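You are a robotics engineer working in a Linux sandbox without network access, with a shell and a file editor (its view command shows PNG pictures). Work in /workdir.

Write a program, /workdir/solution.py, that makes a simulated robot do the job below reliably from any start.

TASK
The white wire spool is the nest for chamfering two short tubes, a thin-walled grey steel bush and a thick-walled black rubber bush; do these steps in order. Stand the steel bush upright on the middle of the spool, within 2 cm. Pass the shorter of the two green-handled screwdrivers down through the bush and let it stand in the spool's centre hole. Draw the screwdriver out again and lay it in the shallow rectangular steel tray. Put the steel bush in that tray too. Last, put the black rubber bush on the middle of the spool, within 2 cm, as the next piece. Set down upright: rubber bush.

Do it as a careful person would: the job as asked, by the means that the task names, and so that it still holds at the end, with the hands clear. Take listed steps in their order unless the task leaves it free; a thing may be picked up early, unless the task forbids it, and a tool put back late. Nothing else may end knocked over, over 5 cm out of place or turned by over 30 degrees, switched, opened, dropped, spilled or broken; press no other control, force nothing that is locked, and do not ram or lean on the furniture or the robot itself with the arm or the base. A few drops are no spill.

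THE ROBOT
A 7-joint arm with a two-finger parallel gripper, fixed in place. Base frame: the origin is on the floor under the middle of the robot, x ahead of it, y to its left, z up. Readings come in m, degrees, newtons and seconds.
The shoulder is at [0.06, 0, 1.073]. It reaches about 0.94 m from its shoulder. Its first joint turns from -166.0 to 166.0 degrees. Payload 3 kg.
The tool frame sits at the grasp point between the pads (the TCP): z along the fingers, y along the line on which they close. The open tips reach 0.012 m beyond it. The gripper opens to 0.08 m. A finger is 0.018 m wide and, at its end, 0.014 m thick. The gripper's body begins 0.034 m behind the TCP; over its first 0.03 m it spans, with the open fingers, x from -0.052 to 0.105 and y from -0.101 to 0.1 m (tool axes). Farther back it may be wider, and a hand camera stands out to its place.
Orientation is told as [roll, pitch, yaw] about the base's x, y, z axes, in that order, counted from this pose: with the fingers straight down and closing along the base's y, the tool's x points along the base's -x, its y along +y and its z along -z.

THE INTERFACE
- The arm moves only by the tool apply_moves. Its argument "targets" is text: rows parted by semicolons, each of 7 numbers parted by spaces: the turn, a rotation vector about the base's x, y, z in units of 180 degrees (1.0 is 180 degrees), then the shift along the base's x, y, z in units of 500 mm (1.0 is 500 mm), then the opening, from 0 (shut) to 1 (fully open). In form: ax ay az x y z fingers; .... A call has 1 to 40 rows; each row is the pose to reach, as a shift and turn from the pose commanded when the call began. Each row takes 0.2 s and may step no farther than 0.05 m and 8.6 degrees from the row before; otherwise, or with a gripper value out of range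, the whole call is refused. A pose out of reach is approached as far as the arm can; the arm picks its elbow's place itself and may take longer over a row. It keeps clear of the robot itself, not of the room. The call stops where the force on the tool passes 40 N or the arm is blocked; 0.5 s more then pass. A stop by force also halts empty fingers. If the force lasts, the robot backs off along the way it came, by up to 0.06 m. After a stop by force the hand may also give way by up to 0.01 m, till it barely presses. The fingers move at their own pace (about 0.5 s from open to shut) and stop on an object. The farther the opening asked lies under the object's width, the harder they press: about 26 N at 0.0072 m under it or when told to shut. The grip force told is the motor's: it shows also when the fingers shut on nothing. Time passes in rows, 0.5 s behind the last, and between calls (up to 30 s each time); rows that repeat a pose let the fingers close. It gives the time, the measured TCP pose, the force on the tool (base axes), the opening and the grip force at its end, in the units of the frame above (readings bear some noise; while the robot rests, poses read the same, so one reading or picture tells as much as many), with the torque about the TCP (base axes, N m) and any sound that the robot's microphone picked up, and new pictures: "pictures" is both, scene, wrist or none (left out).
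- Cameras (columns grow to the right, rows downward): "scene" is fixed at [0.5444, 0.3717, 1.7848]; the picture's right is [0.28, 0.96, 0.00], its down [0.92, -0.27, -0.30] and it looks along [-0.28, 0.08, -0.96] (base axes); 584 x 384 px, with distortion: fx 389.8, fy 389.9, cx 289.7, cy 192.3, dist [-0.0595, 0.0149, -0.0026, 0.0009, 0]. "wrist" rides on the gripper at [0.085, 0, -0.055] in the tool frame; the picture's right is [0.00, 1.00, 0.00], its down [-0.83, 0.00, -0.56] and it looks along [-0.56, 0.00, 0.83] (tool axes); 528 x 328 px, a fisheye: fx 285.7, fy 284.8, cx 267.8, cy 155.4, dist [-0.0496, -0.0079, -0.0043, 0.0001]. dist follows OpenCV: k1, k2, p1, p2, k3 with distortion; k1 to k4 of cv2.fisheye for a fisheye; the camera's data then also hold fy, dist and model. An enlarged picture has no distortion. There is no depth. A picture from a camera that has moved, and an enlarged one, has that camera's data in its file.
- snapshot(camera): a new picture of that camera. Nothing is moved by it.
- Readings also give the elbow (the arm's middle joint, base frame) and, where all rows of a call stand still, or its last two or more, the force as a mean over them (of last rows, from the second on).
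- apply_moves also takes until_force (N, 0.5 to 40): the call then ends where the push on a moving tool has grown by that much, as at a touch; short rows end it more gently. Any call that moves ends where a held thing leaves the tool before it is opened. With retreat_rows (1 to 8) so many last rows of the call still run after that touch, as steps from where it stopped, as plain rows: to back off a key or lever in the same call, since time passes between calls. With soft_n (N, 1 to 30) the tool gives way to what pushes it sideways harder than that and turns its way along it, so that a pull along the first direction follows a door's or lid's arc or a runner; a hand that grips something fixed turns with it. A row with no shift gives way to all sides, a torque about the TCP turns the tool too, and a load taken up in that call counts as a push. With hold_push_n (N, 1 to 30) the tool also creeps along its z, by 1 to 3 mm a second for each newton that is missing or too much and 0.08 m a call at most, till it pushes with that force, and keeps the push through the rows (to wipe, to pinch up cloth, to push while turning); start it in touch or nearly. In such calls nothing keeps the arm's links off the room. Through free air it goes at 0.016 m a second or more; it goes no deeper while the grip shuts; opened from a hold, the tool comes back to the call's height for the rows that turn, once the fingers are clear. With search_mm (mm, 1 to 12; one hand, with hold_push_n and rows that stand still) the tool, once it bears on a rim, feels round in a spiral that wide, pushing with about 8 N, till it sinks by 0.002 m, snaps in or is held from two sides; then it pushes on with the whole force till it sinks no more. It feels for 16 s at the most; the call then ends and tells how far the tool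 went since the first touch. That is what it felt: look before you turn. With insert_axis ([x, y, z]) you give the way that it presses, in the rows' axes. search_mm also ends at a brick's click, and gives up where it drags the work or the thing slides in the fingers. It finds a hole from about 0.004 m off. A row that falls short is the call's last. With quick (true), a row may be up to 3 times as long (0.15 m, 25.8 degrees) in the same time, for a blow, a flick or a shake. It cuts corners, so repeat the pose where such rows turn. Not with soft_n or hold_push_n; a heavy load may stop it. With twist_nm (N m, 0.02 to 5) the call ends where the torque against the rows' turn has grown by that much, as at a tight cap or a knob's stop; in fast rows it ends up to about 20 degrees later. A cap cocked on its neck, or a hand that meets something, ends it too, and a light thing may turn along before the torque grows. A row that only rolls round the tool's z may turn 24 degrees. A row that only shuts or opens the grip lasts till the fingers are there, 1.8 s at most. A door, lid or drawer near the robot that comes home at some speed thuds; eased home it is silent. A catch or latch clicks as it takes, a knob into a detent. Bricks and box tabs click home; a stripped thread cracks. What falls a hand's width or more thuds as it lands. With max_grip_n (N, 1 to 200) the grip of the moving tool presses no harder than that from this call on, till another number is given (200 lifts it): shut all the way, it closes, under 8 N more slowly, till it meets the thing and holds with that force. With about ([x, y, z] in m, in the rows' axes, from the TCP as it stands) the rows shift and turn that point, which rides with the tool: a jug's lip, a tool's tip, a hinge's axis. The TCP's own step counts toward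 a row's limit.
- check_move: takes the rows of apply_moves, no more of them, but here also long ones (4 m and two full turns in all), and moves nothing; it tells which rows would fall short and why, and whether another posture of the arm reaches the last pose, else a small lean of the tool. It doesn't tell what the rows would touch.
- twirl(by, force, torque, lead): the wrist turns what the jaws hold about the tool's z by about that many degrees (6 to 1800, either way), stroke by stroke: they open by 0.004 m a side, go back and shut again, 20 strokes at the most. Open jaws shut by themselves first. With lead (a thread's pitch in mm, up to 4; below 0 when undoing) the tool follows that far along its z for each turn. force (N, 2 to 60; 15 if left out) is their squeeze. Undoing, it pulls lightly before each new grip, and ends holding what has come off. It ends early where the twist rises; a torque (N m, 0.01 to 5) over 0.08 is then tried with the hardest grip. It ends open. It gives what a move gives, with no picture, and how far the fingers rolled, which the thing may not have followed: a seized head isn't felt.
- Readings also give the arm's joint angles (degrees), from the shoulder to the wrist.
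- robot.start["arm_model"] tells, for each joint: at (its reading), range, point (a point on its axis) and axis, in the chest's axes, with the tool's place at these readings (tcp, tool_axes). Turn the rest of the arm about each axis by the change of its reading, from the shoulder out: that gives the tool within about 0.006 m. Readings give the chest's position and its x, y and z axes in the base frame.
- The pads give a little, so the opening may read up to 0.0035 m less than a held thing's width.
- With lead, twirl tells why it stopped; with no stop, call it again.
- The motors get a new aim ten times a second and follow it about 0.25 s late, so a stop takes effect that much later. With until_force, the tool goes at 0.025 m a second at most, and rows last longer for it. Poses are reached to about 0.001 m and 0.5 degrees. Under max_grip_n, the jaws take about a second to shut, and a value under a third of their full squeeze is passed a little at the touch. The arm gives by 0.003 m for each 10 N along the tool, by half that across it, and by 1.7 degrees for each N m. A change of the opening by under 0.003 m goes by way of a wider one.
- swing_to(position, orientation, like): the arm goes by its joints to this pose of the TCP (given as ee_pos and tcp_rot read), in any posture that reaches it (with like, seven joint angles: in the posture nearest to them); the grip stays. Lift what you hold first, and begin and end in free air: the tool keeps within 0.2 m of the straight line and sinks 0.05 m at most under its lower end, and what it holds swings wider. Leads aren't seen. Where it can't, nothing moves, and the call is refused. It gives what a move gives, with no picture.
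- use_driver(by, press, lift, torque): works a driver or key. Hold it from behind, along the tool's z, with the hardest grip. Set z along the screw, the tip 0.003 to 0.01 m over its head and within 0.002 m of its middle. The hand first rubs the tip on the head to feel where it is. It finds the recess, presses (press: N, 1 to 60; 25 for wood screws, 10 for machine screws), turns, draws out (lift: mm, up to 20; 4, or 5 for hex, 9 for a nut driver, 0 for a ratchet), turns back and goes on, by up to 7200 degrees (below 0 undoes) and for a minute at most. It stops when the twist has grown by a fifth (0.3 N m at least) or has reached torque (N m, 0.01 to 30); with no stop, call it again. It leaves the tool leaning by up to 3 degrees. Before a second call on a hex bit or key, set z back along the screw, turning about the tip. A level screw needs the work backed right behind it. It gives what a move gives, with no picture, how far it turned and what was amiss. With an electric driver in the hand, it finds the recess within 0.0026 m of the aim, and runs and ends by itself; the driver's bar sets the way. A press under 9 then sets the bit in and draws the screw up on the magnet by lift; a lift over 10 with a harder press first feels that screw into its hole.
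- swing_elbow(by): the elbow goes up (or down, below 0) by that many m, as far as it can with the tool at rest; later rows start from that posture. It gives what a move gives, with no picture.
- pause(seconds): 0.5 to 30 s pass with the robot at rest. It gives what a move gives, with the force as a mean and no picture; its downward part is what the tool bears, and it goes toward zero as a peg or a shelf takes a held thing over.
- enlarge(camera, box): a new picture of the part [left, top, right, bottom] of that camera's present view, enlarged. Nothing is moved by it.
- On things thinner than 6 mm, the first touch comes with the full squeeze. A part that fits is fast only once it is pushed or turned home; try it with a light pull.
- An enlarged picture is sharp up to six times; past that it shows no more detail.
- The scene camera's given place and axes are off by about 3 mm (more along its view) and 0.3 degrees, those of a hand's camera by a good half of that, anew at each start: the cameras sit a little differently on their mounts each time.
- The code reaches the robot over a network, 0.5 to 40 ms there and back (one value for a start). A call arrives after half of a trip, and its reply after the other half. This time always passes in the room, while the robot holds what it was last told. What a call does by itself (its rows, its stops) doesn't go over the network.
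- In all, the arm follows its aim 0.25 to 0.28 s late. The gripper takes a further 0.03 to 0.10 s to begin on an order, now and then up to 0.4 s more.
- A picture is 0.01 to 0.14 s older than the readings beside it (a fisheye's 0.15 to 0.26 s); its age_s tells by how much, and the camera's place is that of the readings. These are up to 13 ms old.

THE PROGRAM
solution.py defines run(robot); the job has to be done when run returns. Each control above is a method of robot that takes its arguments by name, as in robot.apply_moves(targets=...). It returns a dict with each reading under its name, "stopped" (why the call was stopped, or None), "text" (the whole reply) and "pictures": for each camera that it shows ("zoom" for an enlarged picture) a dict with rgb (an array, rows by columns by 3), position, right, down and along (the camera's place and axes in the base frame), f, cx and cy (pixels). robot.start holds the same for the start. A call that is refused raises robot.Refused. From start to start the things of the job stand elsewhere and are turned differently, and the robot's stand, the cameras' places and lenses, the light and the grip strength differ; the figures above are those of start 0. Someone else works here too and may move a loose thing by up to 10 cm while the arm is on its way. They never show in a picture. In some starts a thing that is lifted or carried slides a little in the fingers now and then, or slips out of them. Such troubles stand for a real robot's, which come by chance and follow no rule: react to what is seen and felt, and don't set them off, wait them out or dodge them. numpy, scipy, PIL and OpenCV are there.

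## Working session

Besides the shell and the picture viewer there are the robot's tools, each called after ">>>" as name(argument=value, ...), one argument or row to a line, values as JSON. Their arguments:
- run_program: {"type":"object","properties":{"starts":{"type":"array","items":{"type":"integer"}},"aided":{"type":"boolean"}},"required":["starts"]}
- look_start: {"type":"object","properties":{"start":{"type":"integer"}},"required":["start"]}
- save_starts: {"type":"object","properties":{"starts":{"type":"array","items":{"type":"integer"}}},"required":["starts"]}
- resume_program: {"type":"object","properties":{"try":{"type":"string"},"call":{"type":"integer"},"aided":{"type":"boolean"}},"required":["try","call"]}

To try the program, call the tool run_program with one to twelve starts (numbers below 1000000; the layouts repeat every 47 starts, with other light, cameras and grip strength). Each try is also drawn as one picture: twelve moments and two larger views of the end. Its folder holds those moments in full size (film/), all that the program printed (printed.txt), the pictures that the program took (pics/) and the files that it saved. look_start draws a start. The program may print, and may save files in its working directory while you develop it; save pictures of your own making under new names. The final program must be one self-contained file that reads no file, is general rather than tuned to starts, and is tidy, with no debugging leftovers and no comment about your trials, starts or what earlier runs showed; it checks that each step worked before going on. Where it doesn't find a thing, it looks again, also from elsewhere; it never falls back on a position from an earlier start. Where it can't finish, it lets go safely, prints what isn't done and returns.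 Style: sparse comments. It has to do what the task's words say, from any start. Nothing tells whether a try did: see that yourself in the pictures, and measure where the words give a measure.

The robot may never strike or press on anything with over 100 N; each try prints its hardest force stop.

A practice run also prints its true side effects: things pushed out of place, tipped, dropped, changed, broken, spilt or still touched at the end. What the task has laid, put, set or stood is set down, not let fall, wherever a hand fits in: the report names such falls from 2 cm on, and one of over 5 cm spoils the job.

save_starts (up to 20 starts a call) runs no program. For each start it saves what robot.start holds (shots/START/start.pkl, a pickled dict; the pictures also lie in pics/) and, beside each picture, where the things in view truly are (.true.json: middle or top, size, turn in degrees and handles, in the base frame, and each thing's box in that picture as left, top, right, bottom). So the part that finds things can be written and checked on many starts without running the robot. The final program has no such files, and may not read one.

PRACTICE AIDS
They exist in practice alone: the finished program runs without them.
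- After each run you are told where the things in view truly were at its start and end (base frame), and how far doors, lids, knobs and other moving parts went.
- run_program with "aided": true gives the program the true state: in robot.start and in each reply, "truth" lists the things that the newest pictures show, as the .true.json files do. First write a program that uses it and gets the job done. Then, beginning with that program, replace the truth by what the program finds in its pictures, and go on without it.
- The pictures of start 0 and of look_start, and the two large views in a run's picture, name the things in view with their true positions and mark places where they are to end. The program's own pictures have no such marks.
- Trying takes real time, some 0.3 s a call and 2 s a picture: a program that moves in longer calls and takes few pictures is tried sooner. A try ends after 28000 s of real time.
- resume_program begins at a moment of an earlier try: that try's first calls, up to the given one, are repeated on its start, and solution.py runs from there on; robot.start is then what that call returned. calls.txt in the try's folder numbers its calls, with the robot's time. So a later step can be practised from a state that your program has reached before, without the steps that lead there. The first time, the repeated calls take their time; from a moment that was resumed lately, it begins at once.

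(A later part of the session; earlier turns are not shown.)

```bash
cd /workdir && cat src/d_job.py
```

```text
CLUTTER_TOP, TRAVEL_HEIGHT, SWING_HEIGHT = BENCH + 0.16, SPOOL_TOP + 0.015, BENCH + 0.30
WORST_COST, MOST_SETTLING, MOST_DETOURS = 14.0, 26, 18
GRASP_TILTS = (0, 12, 24, 35, 45, -15, -25)
# Degrees by which the screwdriver is taken to have sagged in the fingers, attempt by attempt.
SAG_GUESSES = (0, 6, 12)


def stacked(poses):
    return np.array([pose.p for pose in poses]), np.array([pose.R for pose in poses])


def backed_off(pose):
    return shifted(pose, -0.055 * pose.R[:, 2])


def nearest(poses, pose):
    return min(poses, key=lambda other: np.linalg.norm(other.p - pose.p) + 0.1 * np.linalg.norm(other.R - pose.R))


class Planner:
    """Picks hand poses that are in reach and clear of things, and takes the arm to them."""

    def __init__(self, arm, eyes):
        self.arm, self.eyes, self.things, self.map = arm, eyes, eyes.things, eyes.map
        self.blocked = []

    def solids(self, points, skip=None):
        """For each thing on the bench: its name, the points' level distance from it, and its top."""
        for name, thing in self.things.items():
            if name in (skip, self.arm.held):
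                continue
            if name == 'spool':
                yield name, level_distance(points, thing.centre) - SPOOL_RADIUS, SPOOL_TOP
            elif name == 'tray':
                yield name, np.abs(tray_distance(thing, points) + 0.004) - 0.004, TRAY_RIM
            elif name == 'driver':
                centres, radii = body_spheres(name, thing)
                gaps = level_distance(points[..., None, :], centres[::2]) - radii[::2]
                yield name, gaps.min(-1), (centres[:, 2] + radii).max()
            else:
                tube = BUSHES[name]
                yield name, level_distance(points, thing.centre) - tube.outer - 0.002, thing.centre[2] + tube.outer
        yield 'clutter', self.map.read(self.map.to_tall, points), CLUTTER_TOP

    def gaps(self, poses, shape, skip=None):
        """For each thing, how near the shape comes to it at each pose of the hand."""
        p, R = stacked(poses)
        points = p[:, None] + shape @ R.transpose(0, 2, 1)
        for name, distance, top in self.solids(points, skip):
            above = points[..., 2] - top
            gap = np.where((distance > 0) & (above > 0), np.hypot(distance, above), np.maximum(distance, above))
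            yield name, gap.min(1)

    def crowding(self, poses, name, width):
        """Cost of the hand's nearness to things, seen or felt before, while it takes or leaves the named one."""
        p, R = stacked(poses)
        cost = 1000 * np.maximum(0, BENCH + 0.008 - p[:, 2] - (R[:, 2] @ HAND_POINTS.T).min(1))
        for pose in self.blocked:
            cost += 5 * ((level_distance(p, pose.p) < 0.015) & (np.linalg.norm(R - pose.R, axis=(1, 2)) < 0.2))
        for shape, near in ((finger_points(width), 0.012), (HAND_POINTS, 0.03)):
            for other, gap in self.gaps(poses, shape, name):
                cost += 1.5 * np.clip(1 - gap / near, 0, 1.3) ** 2
                cost += np.clip(-100 * gap, 0, 4) if other == 'clutter' else 2500 * np.maximum(0, 0.001 - gap)
        return cost

    def snagging(self, poses, name):
        """Cost of the fingers' closing on the loose wire."""
        p, R = stacked(poses)
        closing = unit(R[:, :, 1] * [1, 1, 0])
        x, y = (np.abs(way @ self.eyes.strands.T - np.sum(way * p, 1)[:, None])
                for way in (np.cross(UP, closing), closing))
        half = OPEN_WIDTH[name] / 2
        depth = np.minimum((0.02 - x) / 0.01, np.minimum(y - half + 0.014, half + 0.01 - y) / 0.005)
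        return 7 * np.minimum(1, depth.max(1, initial=0))

    def hindrance(self, poses, name):
        return self.crowding(poses, name, OPEN_WIDTH[name]) + self.snagging(poses, name)

    def rate(self, poses, name, width=None):
        joints, cost = self.arm.kinematics.solve(poses + [raised(pose, 0.09) for pose in poses])
        n, width = len(poses), OPEN_WIDTH[name] if width is None else width
        return joints[:n], np.maximum(cost[:n], cost[n:]) + self.crowding(poses, name, width)

    def best_shift(self, name, grasps, rolling):
        """The shift over its floor after which the thing is easiest to take, and the cost of both."""
        thing = self.things[name]
        shifts = np.vstack([length * heading(np.arange(0, 360, 20)) for length in (0.03, 0.06, 0.09)])
        centres, radii = body_spheres(name, thing)
        ways = centres + shifts[:, None, None] * np.linspace(0, 1, 7)[:, None, None]
        cost = 15 * np.linalg.norm(shifts, axis=1)
        for distance in [self.map.inward(ways) - 0.03] + [distance for _, distance, _ in self.solids(ways, name)]:
            room = (distance - radii).min(2)
            cost += 1000 * np.maximum(0, np.minimum(room[:, :1], 0.005) - room).max(1)
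        if rolling:
            cost += (1 if name == 'driver' else 4) * np.linalg.norm(np.cross(unit(shifts), thing.axis), axis=1)
        for i, shift in enumerate(shifts):
            cost[i] += self.hindrance([shifted(pose, shift) for pose in grasps], name).min() if cost[i] < 8 else np.inf
        return shifts[np.argmin(cost)], cost.min()

    def rate_along(self, poses, shift, name, width):
        ratings = [self.rate([shifted(pose, part * shift) for pose in poses], name, width) for part in (0, 0.5, 1)]
        return ratings[0][0], np.max([cost for _, cost in ratings], 0)

    def ranked(self, joints, cost):
        order = np.argsort(cost + 0.25 * np.abs(joints - self.arm.joints).sum(1))
        order = [i for i in order if cost[i] < WORST_COST]
        if not order:
            raise Setback('no hand pose is both in reach and clear')
        return order

    def hand_shape(self):
        arm = self.arm
        load = [thing_hull(arm.held, arm.in_hand, 0.0)[::3]] if arm.held else []
        return np.vstack([HAND_POINTS, finger_points(max(arm.width, arm.opening)), *load])

    def route(self, goal, joints):
        """Poses along a straight way in joint space, raised until the hand and its load clear everything."""
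        arm = self.arm
        start = arm.aim
        n = int(max(np.degrees(np.abs(joints - arm.joints).max()) / 4, np.linalg.norm(goal.p - start.p) / 0.022)) + 2
        if n <= 8:
            p, R = stacked([start] + between(start, goal, 0.02, 4))
        else:
            p, R = arm.kinematics.forward(np.linspace(arm.joints, joints, n))[:2]
            p += np.linspace(start.p - p[0], goal.p - p[-1], n)
            R[0], R[-1] = start.R, goal.R
        steps = np.arange(len(p))
        if arm.held:
            inward = np.clip(0.09 - self.map.inward(p), 0, 0.02 * np.minimum(steps, steps[::-1]))
            p += inward[:, None] * self.map.edge.axis
        offsets = self.hand_shape() @ R.transpose(0, 2, 1)
        tops = np.full(offsets.shape[:2], TRAVEL_HEIGHT if level_distance(p, start.p).max() > 0.03 else BENCH + 0.015)
        for _, distance, top in self.solids(p[:, None] + offsets):
            tops = np.where(distance < 0.025, np.maximum(tops, top + 0.018), tops)
        needed = (tops - offsets[..., 2]).max(1)
        heights = (needed - 0.012 * np.maximum(0, np.abs(steps - steps[:, None]) - 1)).max(1)
        p[:, 2] = np.maximum(heights, np.linspace(start.p[2], goal.p[2], len(p)))
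        corners = [start, *map(Pose, p, R), goal]
        return [pose for a, b in zip(corners, corners[1:]) if not (np.allclose(a.p, b.p) and np.allclose(a.R, b.R))
                for pose in between(a, b, 0.035)] or [goal]

    def reach(self, poses, joints, order, above=0.0):
        """Bring the hand `above` the first pose that the arm can get to, and return that pose."""
        arm = self.arm
        for i in order[:8] + order[8:40:4]:
            goal = raised(poses[i], above)
            way = self.route(goal, joints[i])
            if arm.can_follow(way + between(goal, poses[i])):
                arm.go(way)
                return poses[i]
        arm.rise(max(0, SWING_HEIGHT - arm.aim.p[2]))
        for i in order[:8]:
            goal = raised(poses[i], above)
            high = Pose(at_height(goal.p, max(goal.p[2], SWING_HEIGHT)), goal.R)
            if arm.swing(high, joints[i]) and arm.can_follow(between(high, poses[i])):
                arm.move(goal)
                return poses[i]
        raise Setback('the arm found no way there')

    def face(self, name, target, distance, near=None, dislike=None):
        """Point the hand camera at the target, in a posture close to `near`; `dislike` rates sights and tool axes."""
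        arm, poses, sights = self.arm, [], []
        for side in (-0.45, 0.45) if arm.held == 'driver' and name != 'tray' else (0,):
            ray = unit(CAMERA_ALONG + [0, side, 0] - 0.1 * CAMERA_DOWN)
            for R in (hand_axes(azimuth, tilt) for tilt in (0, 12, 24, 35, 45) for azimuth in range(0, 360, 15)):
                poses.append(Pose(target - R @ (CAMERA_PLACE + distance * ray), R))
                sights.append(R @ ray)
        sights = np.array(sights)
        joints, cost = arm.kinematics.solve(poses)
        cost = 0.5 * cost + np.abs(joints - (arm.joints if near is None else near)).sum(1)
        for other, gap in self.gaps(poses, self.hand_shape()):
            cost += np.maximum(0, 0.025 - gap) * (150 if other == 'clutter' else 1500)
        if target[2] < SPOOL_TOP and 'spool' in self.things:
            passing = target + sights * (SPOOL_TOP - target[2]) / sights[:, 2:]
            cost += 150 * np.maximum(0, SPOOL_RADIUS + 0.025 - level_distance(passing, self.things['spool'].centre))
        if arm.held:
            cost += 40 * np.maximum(0, 0.06 - self.map.inward(stacked(poses)[0]))
        if dislike:
            cost += dislike(sights, stacked(poses)[1])
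        self.reach(poses, joints, [i for i in np.argsort(cost) if np.isfinite(cost[i])])

    def park(self, side):
        """Draw the hand back from over the bench, to one side."""
        arm = self.arm
        azimuth = bearing(self.map.edge.axis) + side * 55
        poses = [Pose(arm.kinematics.shoulder + 0.34 * heading(azimuth) + 0.03 * UP, hand_axes(azimuth + turn, 0))
                 for turn in range(0, 360, 45)]
        joints, cost = arm.kinematics.solve(poses)
        self.reach(poses, joints, self.ranked(joints, cost))


def other_sight(sight):
    return lambda sights, _axes: 60 * np.maximum(0, sights @ sight - 0.86)


def other_side(earlier):
    return lambda _sights, axes: sum(15 * np.maximum(0, axes[:, :, 1] @ R[:, 1] + 0.1) for R in earlier)


def from_above(sights, _axes):
    return 200 * (1 + sights[:, 2])


def finger_reach(R, width):
    """How far the fingers' lowest corner lies under the TCP."""
    return -(finger_points(width) @ R[2]).min()


def standing_tilt(axis):
    """The hand's tilt at which an axis in the hand points straight up."""
    return np.degrees(np.arctan2(axis[0], -axis[2]))


def lying_tilt(axis):
    return standing_tilt(axis) % 180 - 90


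def tilt_range(floor):
    return (-68, 68) if floor == SPOOL_TOP else (-25, 45)


def can_stand(name, in_hand, floor):
    low, high = tilt_range(floor)
    return name in BUSHES and low - MOST_SETTLING < standing_tilt(in_hand.axis) < high + MOST_SETTLING


def settling_cost(name, axis):
    """Cost of letting a thing go with its axis like this; a bush is laid on its side only to be turned over."""
    pitch = np.degrees(np.arctan2(axis[2], np.hypot(*axis[:2])))
    if name == 'driver':
        return 0.25 * min(abs(pitch), 90 + pitch)
    if pitch > 90 - MOST_SETTLING:
        return 0.1 * (90 - pitch)
    return 4 + 0.1 * abs(pitch) if abs(pitch) < MOST_SETTLING else np.inf


def half_height(name, axis):
    if name == 'driver':
        return GRIP_RADIUS
    return abs(axis[2]) * BUSHES[name].height / 2 + np.hypot(*axis[:2]) * BUSHES[name].outer


def resting_pose(name, in_hand, spot, floor, azimuth):
    """The hand's pose as the held thing, standing or lying as the grip allows, meets the floor at the spot."""
    standing = can_stand(name, in_hand, floor)
    tilt = standing_tilt(in_hand.axis) if standing else lying_tilt(in_hand.axis)
    R = hand_axes(azimuth, np.clip(tilt, *tilt_range(floor)))
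    axis = R @ in_hand.axis
    if name == 'driver':
        spot = spot - axis * (BUTT + TIP) / 2
    elif standing:
        spot = spot + axis * (BUSHES[name].height + BUSHES[name].outer * np.hypot(*axis[:2])) / 2
    return Pose(at_height(spot, floor + half_height(name, axis)) - R @ in_hand.centre, R)


def grasps(name, thing, floor):
    """Ways to take the thing, in groups that leave it sitting alike in the hand, each with its own cost."""
    width = OPEN_WIDTH[name]
    if name in BUSHES and upright(thing):
        for tilt in GRASP_TILTS:
            axes = [hand_axes(azimuth, tilt) for azimuth in range(0, 360, 15)]
            z = floor + finger_reach(axes[0], width) + (0.005 if name == 'rubber' else 0.003)
            yield [Pose(at_height(thing.centre, z), R) for R in axes], np.full(len(axes), abs(tilt) / 60)
        return
    radius = GRIP_RADIUS if name == 'driver' else BUSHES[name].outer
    leans = np.array([0, 20, 25, 30, 35, 40, 45, -20, -45] if name == 'driver' else [0, 35, 45, -25])
    level = unit(np.cross(thing.axis, UP + 1e-4))
    sides = heading(np.arange(0, 360, 10))[:, :2] @ [level, np.cross(thing.axis, level)]
    for lean in np.radians([*leans, *leans + 180]):
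        poses, bias = [], []
        overhang = max(0, 0.012 * abs(np.cos(lean)) + 0.009 * abs(np.sin(lean)) + 0.0025 - radius)
        for y in sides:
            normal = np.cross(thing.axis, y)
            R = np.column_stack([np.cos(lean) * thing.axis - np.sin(lean) * normal, y,
                                 np.sin(lean) * thing.axis + np.cos(lean) * normal])
            if abs(y[2]) < 0.2 and R[2, 2] < -0.38:
                p = thing.centre - overhang * normal * np.sign(np.cos(lean))
                poses.append(Pose(at_height(p, max(p[2], floor + finger_reach(R, width) + 0.002)), R))
                bias.append(max(0, 22 * abs(y[2]) - 0.8) * (0.3 if upright(thing) else 1))
        if poses:
            yield poses, np.array(bias)


class Job:
    """Works out from what it sees which step is due, and does it."""

    def __init__(self, robot):
        self.arm = Arm(robot)
        self.eyes = Eyes(robot, self.arm)
        self.plan = Planner(self.arm, self.eyes)
        self.things = self.eyes.things
        self.set_down, self.fresh = set(), set()
        self.driver_stood = False
        self.failures = self.detours = self.shifts = 0

    # Finding things

    def search(self, names):
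        """Look all over the bench: with the scene camera while the arm keeps aside, then with the hand camera."""
        eyes, plan = self.eyes, self.plan
        first = np.sign(np.cross(eyes.map.edge.axis, self.arm.pose.p - self.arm.kinematics.shoulder)[2]) or 1
        for side in (first, -first):
            with suppress(Setback):
                plan.park(side)
            view = eyes.shoot('scene')
< truncated lines 308-436 >
...   return poses, bias[chosen] + self.plan.rate(later, name)[1]

    def rate_places(self, name, in_hand, placings):
        poses, bias = placings(name, in_hand)
        if not poses:
            return poses, None, np.array([np.inf])
        joints, cost = self.plan.rate(poses, name)
        return poses, joints, cost + bias + settling_cost(name, poses[0].R @ in_hand.axis)

    # Handling

    def rate_grasps(self, name, placings):
        thing, poses, bias = self.things[name], [], []
        floor = floor_under(self.things, thing.centre)
        for group, cost in grasps(name, thing, floor if thing.centre[2] > floor else BENCH):
            poses += group
            bias += [*cost + self.rate_places(name, to_tool(group[0], thing), placings)[2].min()]
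        joints, cost = self.plan.rate(poses, name)
        return poses, joints, cost + bias + self.plan.snagging(poses, name), min(bias)

    def choose_grasps(self, name, placings):
        """Grasps fit for the place, or, where those are all awkward, for setting the thing on the bench first."""
        poses, joints, cost, best = self.rate_grasps(name, placings)
        if cost.min() < min(best + 4.5 + 2 * self.detours, WORST_COST):
            return poses, joints, cost
        return self.rate_grasps(name, self.on_bench)[:3]

    def pinch_clear(self, name, grasps, worth):
        """Pinch a lying bush that will not slide at whatever angle there is room for, and move it into the open."""
        arm, plan, centre = self.arm, self.plan, self.things[name].centre
        shift, later = plan.best_shift(name, grasps, False)
        low = at_height(centre, floor_under(self.things, centre) + 0.003)
        pinches = [Pose(low + finger_reach(R, PINCH_WIDTH) * UP, R) for tilt in GRASP_TILTS
                   for R in (hand_axes(azimuth, tilt) for azimuth in range(0, 360, 15))]
        joints, cost = plan.rate_along(pinches, shift, name, PINCH_WIDTH)
        cost += plan.snagging(pinches, name)
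        if later + cost.min() / 2 > worth or cost.min() > WORST_COST:
            return False
        arm.opening = PINCH_WIDTH
        pinch = plan.reach(pinches, joints, plan.ranked(joints, cost), 0.05)
        arm.settle(raised(pinch, 0.05))
        if arm.lower(pinch.p[2], pinch.p[2] + 0.004, 4.0) and arm.pose.p[2] > pinch.p[2] + 0.003:
            plan.blocked.append(pinch)
        else:
            arm.relocate(shift)
        return True

    def drag_clear(self, name, grasps, worth):
        """Slide the thing into the open under the shut fingertips."""
        arm, plan, thing = self.arm, self.plan, self.things[name]
        shift, later = plan.best_shift(name, grasps, not upright(thing))
        top = thing.centre + half_height(name, thing.axis) * UP
        axes = [(hand_axes(azimuth, tilt), back) for tilt, back in ((0, 0), (0, 0.007), (12, 0), (24, 0))
                for azimuth in range(0, 360, 15)]
        presses = [Pose(top - R @ [back, 0, 0.012], R) for R, back in axes]
        joints, cost = plan.rate_along(presses, shift, name, 0.0)
        if later + cost.min() / 2 > worth or cost.min() > WORST_COST:
            return False
        arm.opening = 0.0
        press = plan.reach(presses, joints, plan.ranked(joints, cost + np.repeat([0, 1, 1.5, 3], 24)), 0.04)
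        arm.settle(raised(press, 0.04))
        if arm.lower(press.p[2] - 0.008, press.p[2] + 0.008) and arm.pose.p[2] < press.p[2] + 0.009:
            arm.drag(shift)
        else:
            plan.blocked.append(press)
        return True

    def bring_clear(self, name, grasps):
        """Where other things hinder every grasp, move the thing first; True if that was tried."""
        hindrance = self.plan.hindrance(grasps, name).min()
        if hindrance < 5 or self.on_the_spool(name):
            return False
        lying_rubber = name == 'rubber' and not upright(self.things[name])
        ways = [self.pinch_clear, self.drag_clear] if lying_rubber else [self.drag_clear]
        if not any(way(name, grasps[::len(grasps) // 60 + 1], hindrance - self.shifts) for way in ways):
            return False
        self.shifts += 1
        self.arm.rise(0.04, 0.005)
        return True

    def line_up(self, name, placings):
        """Bring the open hand over the thing as it now lies, and return the pose in which to take it."""
        arm, plan, eyes = self.arm, self.plan, self.eyes
        unseen = 0
        for _ in range(8):
            arm.opening, eyes.strands = OPEN_WIDTH[name], NO_POINTS
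            _, joints, cost = self.choose_grasps(name, placings)
            eyes.note_wire(name, self.look(name, joints[np.argmin(cost + 0.25 * np.abs(joints - arm.joints).sum(1))]))
            if np.any(level_distance(eyes.strands, self.things[name].centre) < 0.045):
                plan.face(name, self.things[name].centre, 0.17, dislike=from_above)
                eyes.note_wire(name, eyes.shoot())
            poses, joints, cost = self.choose_grasps(name, placings)
            if self.bring_clear(name, [poses[i] for i in np.flatnonzero(np.isfinite(cost))] or poses):
                continue
            grasp = plan.reach(poses, joints, plan.ranked(joints, cost), 0.05)
            before = self.things[name]
            if eyes.find(name, eyes.shoot(), before.centre, 0.03):
                shift = (self.things[name].centre - before.centre) * [1, 1, 0]
                if np.linalg.norm(shift) < 0.007 and self.things[name].axis @ before.axis > 0.97:
                    return shifted(grasp, shift)
            self.things[name], unseen = before, unseen + 1
            if unseen > 2:
                return grasp
        raise Setback(f'the {NAMES[name]} could not be got at')

    def pick(self, name, placings):
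        arm = self.arm
        self.set_down.discard(name)
        grasp = self.line_up(name, placings)
        arm.settle(raised(grasp, 0.05))
        if arm.lower(grasp.p[2], grasp.p[2] + 0.004, 4.0) and arm.pose.p[2] > grasp.p[2] + 0.003:
            self.plan.blocked.append(grasp)
            raise Setback(f'the hand met something above the {NAMES[name]}')
        arm.grip(name, self.things[name])
        self.fresh.discard(name)
        if name == 'driver' and upright(self.things[name]):
            arm.rise(0.12, 0.006)
            self.eyes.check_grip(self.eyes.shoot())
        else:
            arm.rise(0.04, 0.01)

    def carry(self, placings, above):
        arm = self.arm
        poses, joints, cost = self.rate_places(arm.held, arm.in_hand, placings)
        if not poses:
            raise Setback(f'there is no place for the {NAMES[arm.held]}')
        return self.plan.reach(poses, joints, self.plan.ranked(joints, cost), above)

    def let_go(self):
        arm = self.arm
        name = arm.held
        arm.rise(0.0007)
        self.things[name] = to_room(arm.pose, arm.in_hand)
        arm.open(OPEN_WIDTH[name])
        self.failures = 0

    def put(self, placings, target):
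        arm, eyes = self.arm, self.eyes
        name = arm.held
        for attempt in range(2):
            place = self.carry(placings, 0.05)
            view = eyes.shoot()
            eyes.check_grip(view)
            if target is None or eyes.still_there(target, view) or attempt:
                break
            self.look(target)
        place = nearest(placings(name, arm.in_hand)[0] or [place], place)
        arm.settle(raised(place, 0.04))
        if not arm.lower(place.p[2] - 0.012, place.p[2] + 0.014, 6.0 if name == 'driver' else 3.0):
            raise Setback(f'nothing bore the {NAMES[name]} where it was to be set down')
        if arm.pose.p[2] > place.p[2] + (0.016 if target else 0.035):
            raise Setback(f'the {NAMES[name]} met something on its way down')
        self.let_go()
        self.set_down.add(name)
        arm.rise(0.06)
        self.look(name)

    def feel_through(self, place):
        """Lower the screwdriver, feeling round for the bore where its handle catches; True once it is down."""
        arm, z = self.arm, place.p[2]
        touched = arm.lower(z - 0.012, z + 0.082)
        for turn in (0, 60, -60, 120, -120, 180):
            if not (touched and z + 0.011 < arm.pose.p[2] < z + 0.03):
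                break
            arm.rise(0.004)
            arm.settle(Pose(at_height(place.p + 0.003 * heading(bearing(place.R[:, 0]) + turn), arm.aim.p[2]), place.R))
            touched = arm.lower(z - 0.012, z + 0.082)
        return touched and arm.pose.p[2] < z + 0.011

    def stand_driver(self):
        """Pass the held screwdriver through the bush; let go of it only once it is felt and seen to be in."""
        arm, eyes = self.arm, self.eyes
        place = self.carry(self.in_hole, 0.10)
        eyes.check_grip(eyes.shoot())
        sag = Rotation.from_euler('y', -SAG_GUESSES[self.failures], degrees=True)
        sagged = Thing(arm.in_hand.centre, sag.apply(arm.in_hand.axis))
        place = nearest(self.in_hole('driver', sagged)[0] or [place], place)
        arm.settle(raised(place, 0.09))
        if not self.feel_through(place) or (eyes.collar(eyes.shoot()) or COLLAR) > COLLAR - 0.01:
            arm.move(raised(place, 0.10), 0.006)
            raise Setback('the screwdriver did not go through the bush into the hole')
        arm.in_hand = sagged
        self.let_go()
        arm.move(backed_off(arm.aim), 0.01)
        arm.wait(2.0)
        seen = eyes.find('driver', eyes.shoot(), self.things['driver'].centre, 0.03)
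        if not (seen and upright(self.things['driver'])):
            self.look('driver')
        self.driver_stood = upright(self.things['driver']) and self.on_the_spool('driver')

    # What is done and what is due

    def on_the_spool(self, name):
        centre = self.things[name].centre
        return name != self.arm.held and centre[2] > SPOOL_TOP and floor_under(self.things, centre) == SPOOL_TOP

    def nested(self, name, within):
        thing = self.things[name]
        return (name in self.set_down and self.on_the_spool(name) and top_up(thing)
                and level_distance(thing.centre, self.things['spool'].centre) < within)

    def stowed(self, name):
        centres, _ = body_spheres(name, self.things[name])
        return (name in self.set_down and (name == 'driver' or top_up(self.things[name]))
                and tray_distance(self.things['tray'], centres).max() < 0 and centres[:, 2].max() < TRAY_RIM)

    def steps_left(self):
        steel_nested = self.driver_stood or self.nested('steel', 0.006)
        steps = [(steel_nested, 'steel', self.on_spool, 'spool', 'stand the steel bush on the spool'),
                 (self.driver_stood, 'driver', self.in_hole, 'spool', 'stand the screwdriver in the spool'),
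                 (self.stowed('driver'), 'driver', self.in_tray, 'tray', 'lay the screwdriver in the tray'),
                 (self.stowed('steel'), 'steel', self.in_tray, 'tray', 'put the steel bush in the tray'),
                 (self.nested('rubber', 0.010), 'rubber', self.on_spool, 'spool', 'stand the rubber bush on the spool')]
        return [Step(*step) for done, *step in steps if not done]

    def detour(self):
        """Set the held thing on the bench, to take it anew; where that keeps leading nowhere, doubt what was seen."""
        self.detours += 1
        self.put(self.on_bench, None)
        if self.detours >= MOST_DETOURS:
            raise Lost('no grasp was found that suits the next step')
        if self.detours % 5 == 0:
            self.survey_anew()

    def advance(self, step):
        """Take the next action toward the step."""
        arm = self.arm
        in_the_way = [name for name in LOOSE
                      if step.placings == self.on_spool and name != step.name and self.on_the_spool(name)]
        if arm.held and (arm.held != step.name or in_the_way or self.failures >= len(SAG_GUESSES)
                         or self.rate_places(arm.held, arm.in_hand, step.placings)[2].min() >= WORST_COST):
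            self.detour()
        elif step.target not in self.fresh:
            self.look('steel' if step.placings == self.in_hole else step.target)
            self.fresh.add(step.target)
        elif in_the_way:
            self.pick(in_the_way[0], self.on_bench)
        elif not arm.held:
            self.pick(step.name, step.placings)
        elif step.placings == self.in_hole:
            self.stand_driver()
        else:
            self.put(step.placings, step.target)

    def recover(self, trouble):
        arm = self.arm
        print(f'{trouble}; trying again')
        self.failures += 1
        self.fresh.clear()
        if isinstance(trouble, Slip):
            centre, axis = self.eyes.releases[trouble.name] = trouble.release
            axis = heading(bearing(axis)) if trouble.name == 'driver' else axis
            self.things[trouble.name] = Thing(at_height(centre, floor_under(self.things, centre) + 0.012), axis)
            self.eyes.glimpse, self.failures = None, 0
        if arm.aim.p[2] < SWING_HEIGHT:
            arm.follow(between(arm.aim, raised(arm.aim, 0.05), 0.01))
        if isinstance(trouble, Slip):
            arm.open(OPEN_WIDTH[trouble.name])
            self.look(trouble.name)
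            if self.on_the_spool('steel'):
                self.look('steel')

    def work(self):
        self.survey()
        trouble, gauged, reviewed = None, False, False
        for _ in range(90):
            try:
                if trouble:
                    last, trouble = trouble, None
                    self.recover(last)
                if not gauged:
                    gauged = True
                    self.gauge()
                steps = self.steps_left()
                if steps:
                    reviewed = False
                    self.advance(steps[0])
                elif reviewed:
                    return
                else:
                    for name in ('tray', 'driver', 'steel'):
                        self.look(name)
                    reviewed = True
            except (Setback, self.arm.robot.Refused) as error:
                if self.failures > 9:
                    raise Lost(error) from error
                trouble = error

    def leave(self):
        """Set down whatever is still held, and lift the hand clear."""
        arm = self.arm
        troubles = Setback, Lost, arm.robot.Refused
        if arm.held:
            with suppress(*troubles):
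                self.put(self.on_bench, None)
        if arm.held:
            with suppress(*troubles):
                arm.lower(BENCH, BENCH + 0.04)
        with suppress(*troubles):
            arm.open(max(arm.width, 0.05))
            arm.follow(between(arm.aim, raised(arm.aim, 0.10), 0.02))


def run(robot):
    job = Job(robot)
    try:
        job.work()
    except Exception as error:
        print(f'Giving up: {error}.')
    job.leave()
    if len(job.things) < len(NAMES):
        print('Not done: the job could not be begun.')
    else:
        for step in job.steps_left():
            print(f'Not done: {step.words}.')
```

View /workdir/runs/046_start415/film.png

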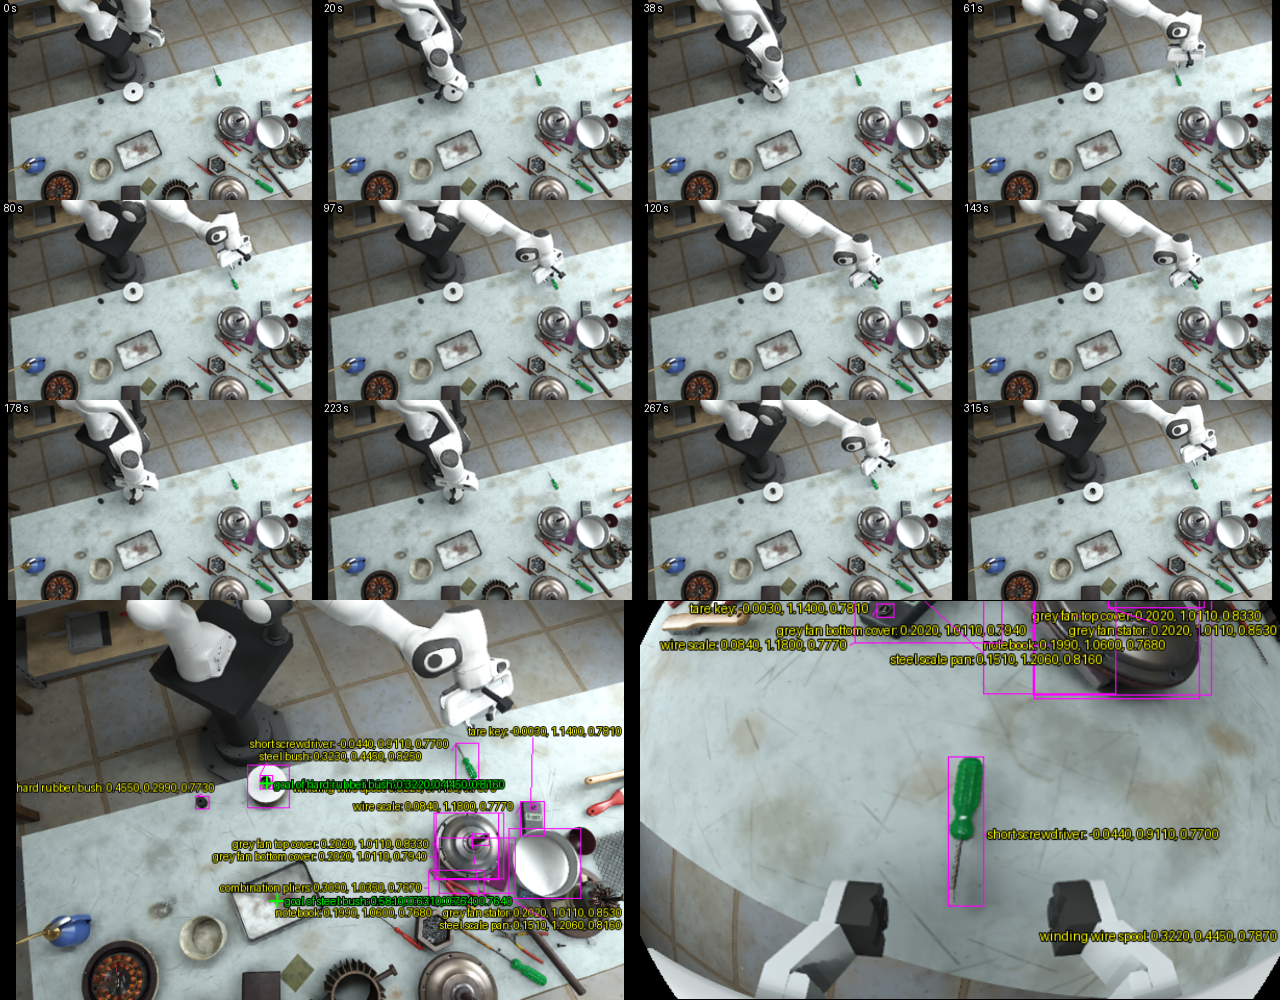

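```bash
cd /workdir && sed -n 305,440p src/d_job.py; ls runs/046_start415 runs/046_start415/film; ls runs/046_start415/pics | head -80; cat um.py
```

```text
            with suppress(Setback):
                plan.park(side)
            view = eyes.shoot('scene')
            names = eyes.survey(view, names)
            eyes.map.add(view, self.things)
            if not names:
                return
        along = np.cross(UP, eyes.map.edge.axis)
        sweep = [(u, 0.1) for u in np.linspace(0.62, -0.62, 6)] + [(u, 0.33) for u in np.linspace(-0.38, 0.38, 4)]
        for u, v in sweep:
            target = eyes.map.edge.centre + u * along + v * eyes.map.edge.axis
            with suppress(Setback):
                plan.face(None, target, 0.32)
            view = eyes.shoot()
            names = [name for name in names if not eyes.find(name, view, target, 0.22)]
            if not names:
                return
        raise Lost(' and '.join(f'the {NAMES[name]}' for name in names) + ' could not be found')

    def survey(self):
        eyes = self.eyes
        missing = eyes.survey(eyes.first_view, list(NAMES))
        hidden = eyes.map.add(eyes.first_view, self.things)
        self.arm.come_round_mast()
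        if missing or hidden > 0.004:
            self.search(missing)

    def survey_anew(self):
        self.eyes.map.known = False
        self.search([])
        for name in NAMES:
            self.look(name)

    def look(self, name, near=None, dislike=None):
        """Find the thing afresh with the hand camera, from elsewhere too if need be; return the view that shows it."""
        eyes, misses = self.eyes, 0
        for _ in range(12):
            target = self.things[name].centre
            self.plan.face(name, target, 0.30 if name == 'tray' or misses % 3 == 2 else 0.19, near, dislike)
            view = eyes.shoot()
            on_spool = name != 'spool' and level_distance(target, self.things['spool'].centre) < SPOOL_RADIUS
            if on_spool and eyes.find('spool', view, target, 0.15):
                self.fresh.add('spool')
            if eyes.find(name, view, self.things[name].centre, 0.3 if misses % 3 == 2 else 0.16):
                if level_distance(self.things[name].centre, target) < 0.035:
                    self.fresh.add(name)
                    eyes.releases.pop(name, None)
                    return view
                dislike = None
                continue
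            dislike, near, misses = other_sight(unit(target - view.eye)), None, misses + 1
            if misses % 3 == 0:
                if self.arm.held:
                    self.put(self.on_bench, None)
                self.search([name])
        raise Lost(f'the {NAMES[name]} could not be made out')

    def gauge(self):
        """Look at the spool from three sides, to learn how the hand camera sits."""
        for _ in range(2):
            sightings = []
            for _ in range(3):
                view = self.look('spool', dislike=other_side([R for _, _, R in sightings]))
                sightings.append((self.things['spool'].centre, view, self.arm.pose.R))
            centre = self.eyes.learn_mount(sightings)
            if centre is not None:
                self.things['spool'] = Thing(at_height(centre, SPOOL_TOP), UP)
                return

    # Where a held thing may go: hand poses, and a cost for each

    def on_spool(self, name, in_hand):
        if not can_stand(name, in_hand, SPOOL_TOP):
            return [], 0.0
        middle = self.things['spool'].centre
        return [resting_pose(name, in_hand, middle, SPOOL_TOP, azimuth) for azimuth in range(0, 360, 15)], 0.0

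    def in_hole(self, _name, in_hand):
        tilt = standing_tilt(-in_hand.axis)
        if not -80 < tilt < -15:
            return [], 0.0
        tip = at_height(self.things['steel'].centre, BENCH)
        axes = [hand_axes(azimuth, tilt) for azimuth in range(0, 360, 10)]
        poses = [Pose(tip - R @ (in_hand.centre + TIP * in_hand.axis), R) for R in axes]
        leaving = self.arm.kinematics.solve([raised(backed_off(pose), 0.07) for pose in poses])[1]
        return poses, min(abs(tilt + 51) / 12, 2) + 0.3 * leaving

    def in_tray(self, name, in_hand):
        tray, poses, bias = self.things['tray'], [], []
        others = np.vstack([body_spheres(other, self.things[other])[0] for other in LOOSE if other != name])
        if name == 'driver':
            turns = np.array([0, 25, 50, 130, 155, 180, 205, 230, 310, 335])
            spots = [(u, v) for u in (-0.025, 0, 0.025) for v in (-0.025, 0, 0.025)]
        elif can_stand(name, in_hand, TRAY_FLOOR):
            turns = np.arange(0, 360, 45)
            spots = [(u, v) for u in np.linspace(-0.072, 0.072, 5) for v in (-0.037, 0, 0.037)]
        else:
            return [], 0.0
        for u, v in spots:
            spot = tray.centre + u * tray.axis + v * np.cross(UP, tray.axis)
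            for azimuth in bearing(tray.axis) + turns:
                pose = resting_pose(name, in_hand, spot, TRAY_FLOOR, azimuth)
                centres, radii = body_spheres(name, to_room(pose, in_hand))
                rim = -(tray_distance(tray, centres) + radii).max()
                apart = level_distance(centres[:, None], others).min()
                if rim > 0.014 and apart > 0.035:
                    poses.append(pose)
                    bias.append(max(0, 1 - rim / 0.035) + 2 * max(0, 1 - apart / 0.065))
        return poses, np.array(bias)

    def on_bench(self, name, in_hand):
        """Clear places on the bench, from which the thing is easily taken up again."""
        bench, near = self.eyes.map, self.things[name].centre if self.arm.held is None else self.arm.pose.p
        spots = at_height(near, BENCH) + box_points((-0.28, 0.28), (-0.28, 0.28), (0, 0), 0.04)[::2]
        ways = heading(np.arange(0, 360, 30))
        spots, ways = np.repeat(spots, len(ways), 0), np.tile(ways, (len(spots), 1))
        body = spots[:, None] + ways[:, None] * np.linspace(-0.06, 0.06, 5)[:, None] * (name == 'driver')
        room = np.minimum(bench.inward(body) - 0.02, bench.read(bench.to_used, body) + 0.015)
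        for other, distance, _ in self.plan.solids(body, name):
            room = np.minimum(room, tray_distance(self.things['tray'], body) if other == 'tray' else distance)
        outward = unit((spots - self.arm.kinematics.shoulder) * [1, 1, 0])
        bias = 40 * np.maximum(0, 0.07 - room.min(1)) + 3 * level_distance(spots, near)
        bias += np.abs(np.sum(ways * outward, 1) - 0.4)
        bias += 8 * np.maximum(0, WIRE_REACH - 0.08 - level_distance(spots, self.things['spool'].centre))
        chosen = [i for i in np.argsort(bias)[:60] if room[i].min() > 0.03]
        if not chosen:
            return [], 0.0
        places = list(zip(spots[chosen], bearing(ways[chosen])))
        tilt, turn = 40 if name == 'driver' else 0, 180 if in_hand.axis[0] < 0 else 0
        later = [Pose(spot + 0.018 * UP, hand_axes(azimuth, tilt)) for spot, azimuth in places]
        poses = [resting_pose(name, in_hand, spot, BENCH, azimuth + turn) for spot, azimuth in places]
        return poses, bias[chosen] + self.plan.rate(later, name)[1]

    def rate_places(self, name, in_hand, placings):
        poses, bias = placings(name, in_hand)
        if not poses:
runs/046_start415:
calls.txt
film
film.png
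pics
printed.txt
solution.py

runs/046_start415/film:
00_0s.png
01_20s.png
02_38s.png
03_61s.png
04_80s.png
05_97s.png
06_120s.png
07_143s.png
08_178s.png
09_223s.png
10_267s.png
11_315s.png
000_scene.json
000_scene.png
000_wrist.json
000_wrist.png
001_zoom.json
001_zoom.png
002_zoom.json
002_zoom.png
006_wrist.json
006_wrist.png
011_wrist.json
011_wrist.png
016_wrist.json
016_wrist.png
019_wrist.json
019_wrist.png
020_zoom.json
020_zoom.png
024_wrist.json
024_wrist.png
034_wrist.json
034_wrist.png
047_wrist.json
047_wrist.png
048_zoom.json
048_zoom.png
054_wrist.json
054_wrist.png
058_wrist.json
058_wrist.png
062_wrist.json
062_wrist.png
065_wrist.json
065_wrist.png
072_wrist.json
072_wrist.png
073_zoom.json
073_zoom.png
079_wrist.json
079_wrist.png
086_wrist.json
086_wrist.png
087_zoom.json
087_zoom.png
092_wrist.json
092_wrist.png
099_wrist.json
099_wrist.png
100_zoom.json
100_zoom.png
105_wrist.json
105_wrist.png
111_wrist.json
111_wrist.png
112_zoom.json
112_zoom.png
117_wrist.json
117_wrist.png
123_wrist.json
123_wrist.png
124_zoom.json
124_zoom.png
129_wrist.json
129_wrist.png
135_wrist.json
135_wrist.png
136_zoom.json
136_zoom.png
141_wrist.json
141_wrist.png
147_wrist.json
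147_wrist.png
148_zoom.json
148_zoom.png
153_wrist.json
153_wrist.png
159_wrist.json
159_wrist.png
160_zoom.json
160_zoom.png
import sys, glob, os, cv2, numpy as np
run=sys.argv[1]; lo=int(sys.argv[2]); hi=int(sys.argv[3])
fs=[f for f in sorted(glob.glob(f'runs/{run}/pics/*.png')) if lo<=int(os.path.basename(f)[:3])<=hi]
if len(sys.argv)>4: fs=[f for f in fs if sys.argv[4] in f]
W,H=396,246
ims=[]
for f in fs:
    im=cv2.imread(f); s=min(W/im.shape[1],H/im.shape[0]); im=cv2.resize(im,None,fx=s,fy=s,interpolation=cv2.INTER_AREA)
    t=np.zeros((H,W,3),np.uint8); t[:im.shape[0],:im.shape[1]]=im[:H,:W]
    cv2.putText(t,os.path.basename(f)[:-4],(3,14),0,0.5,(0,255,255),1); ims.append(t)
while len(ims)%4: ims.append(np.zeros((H,W,3),np.uint8))
cv2.imwrite('pics/a.png',np.vstack([np.hstack(ims[i:i+4]) for i in range(0,len(ims),4)]))
print(len(fs))
```

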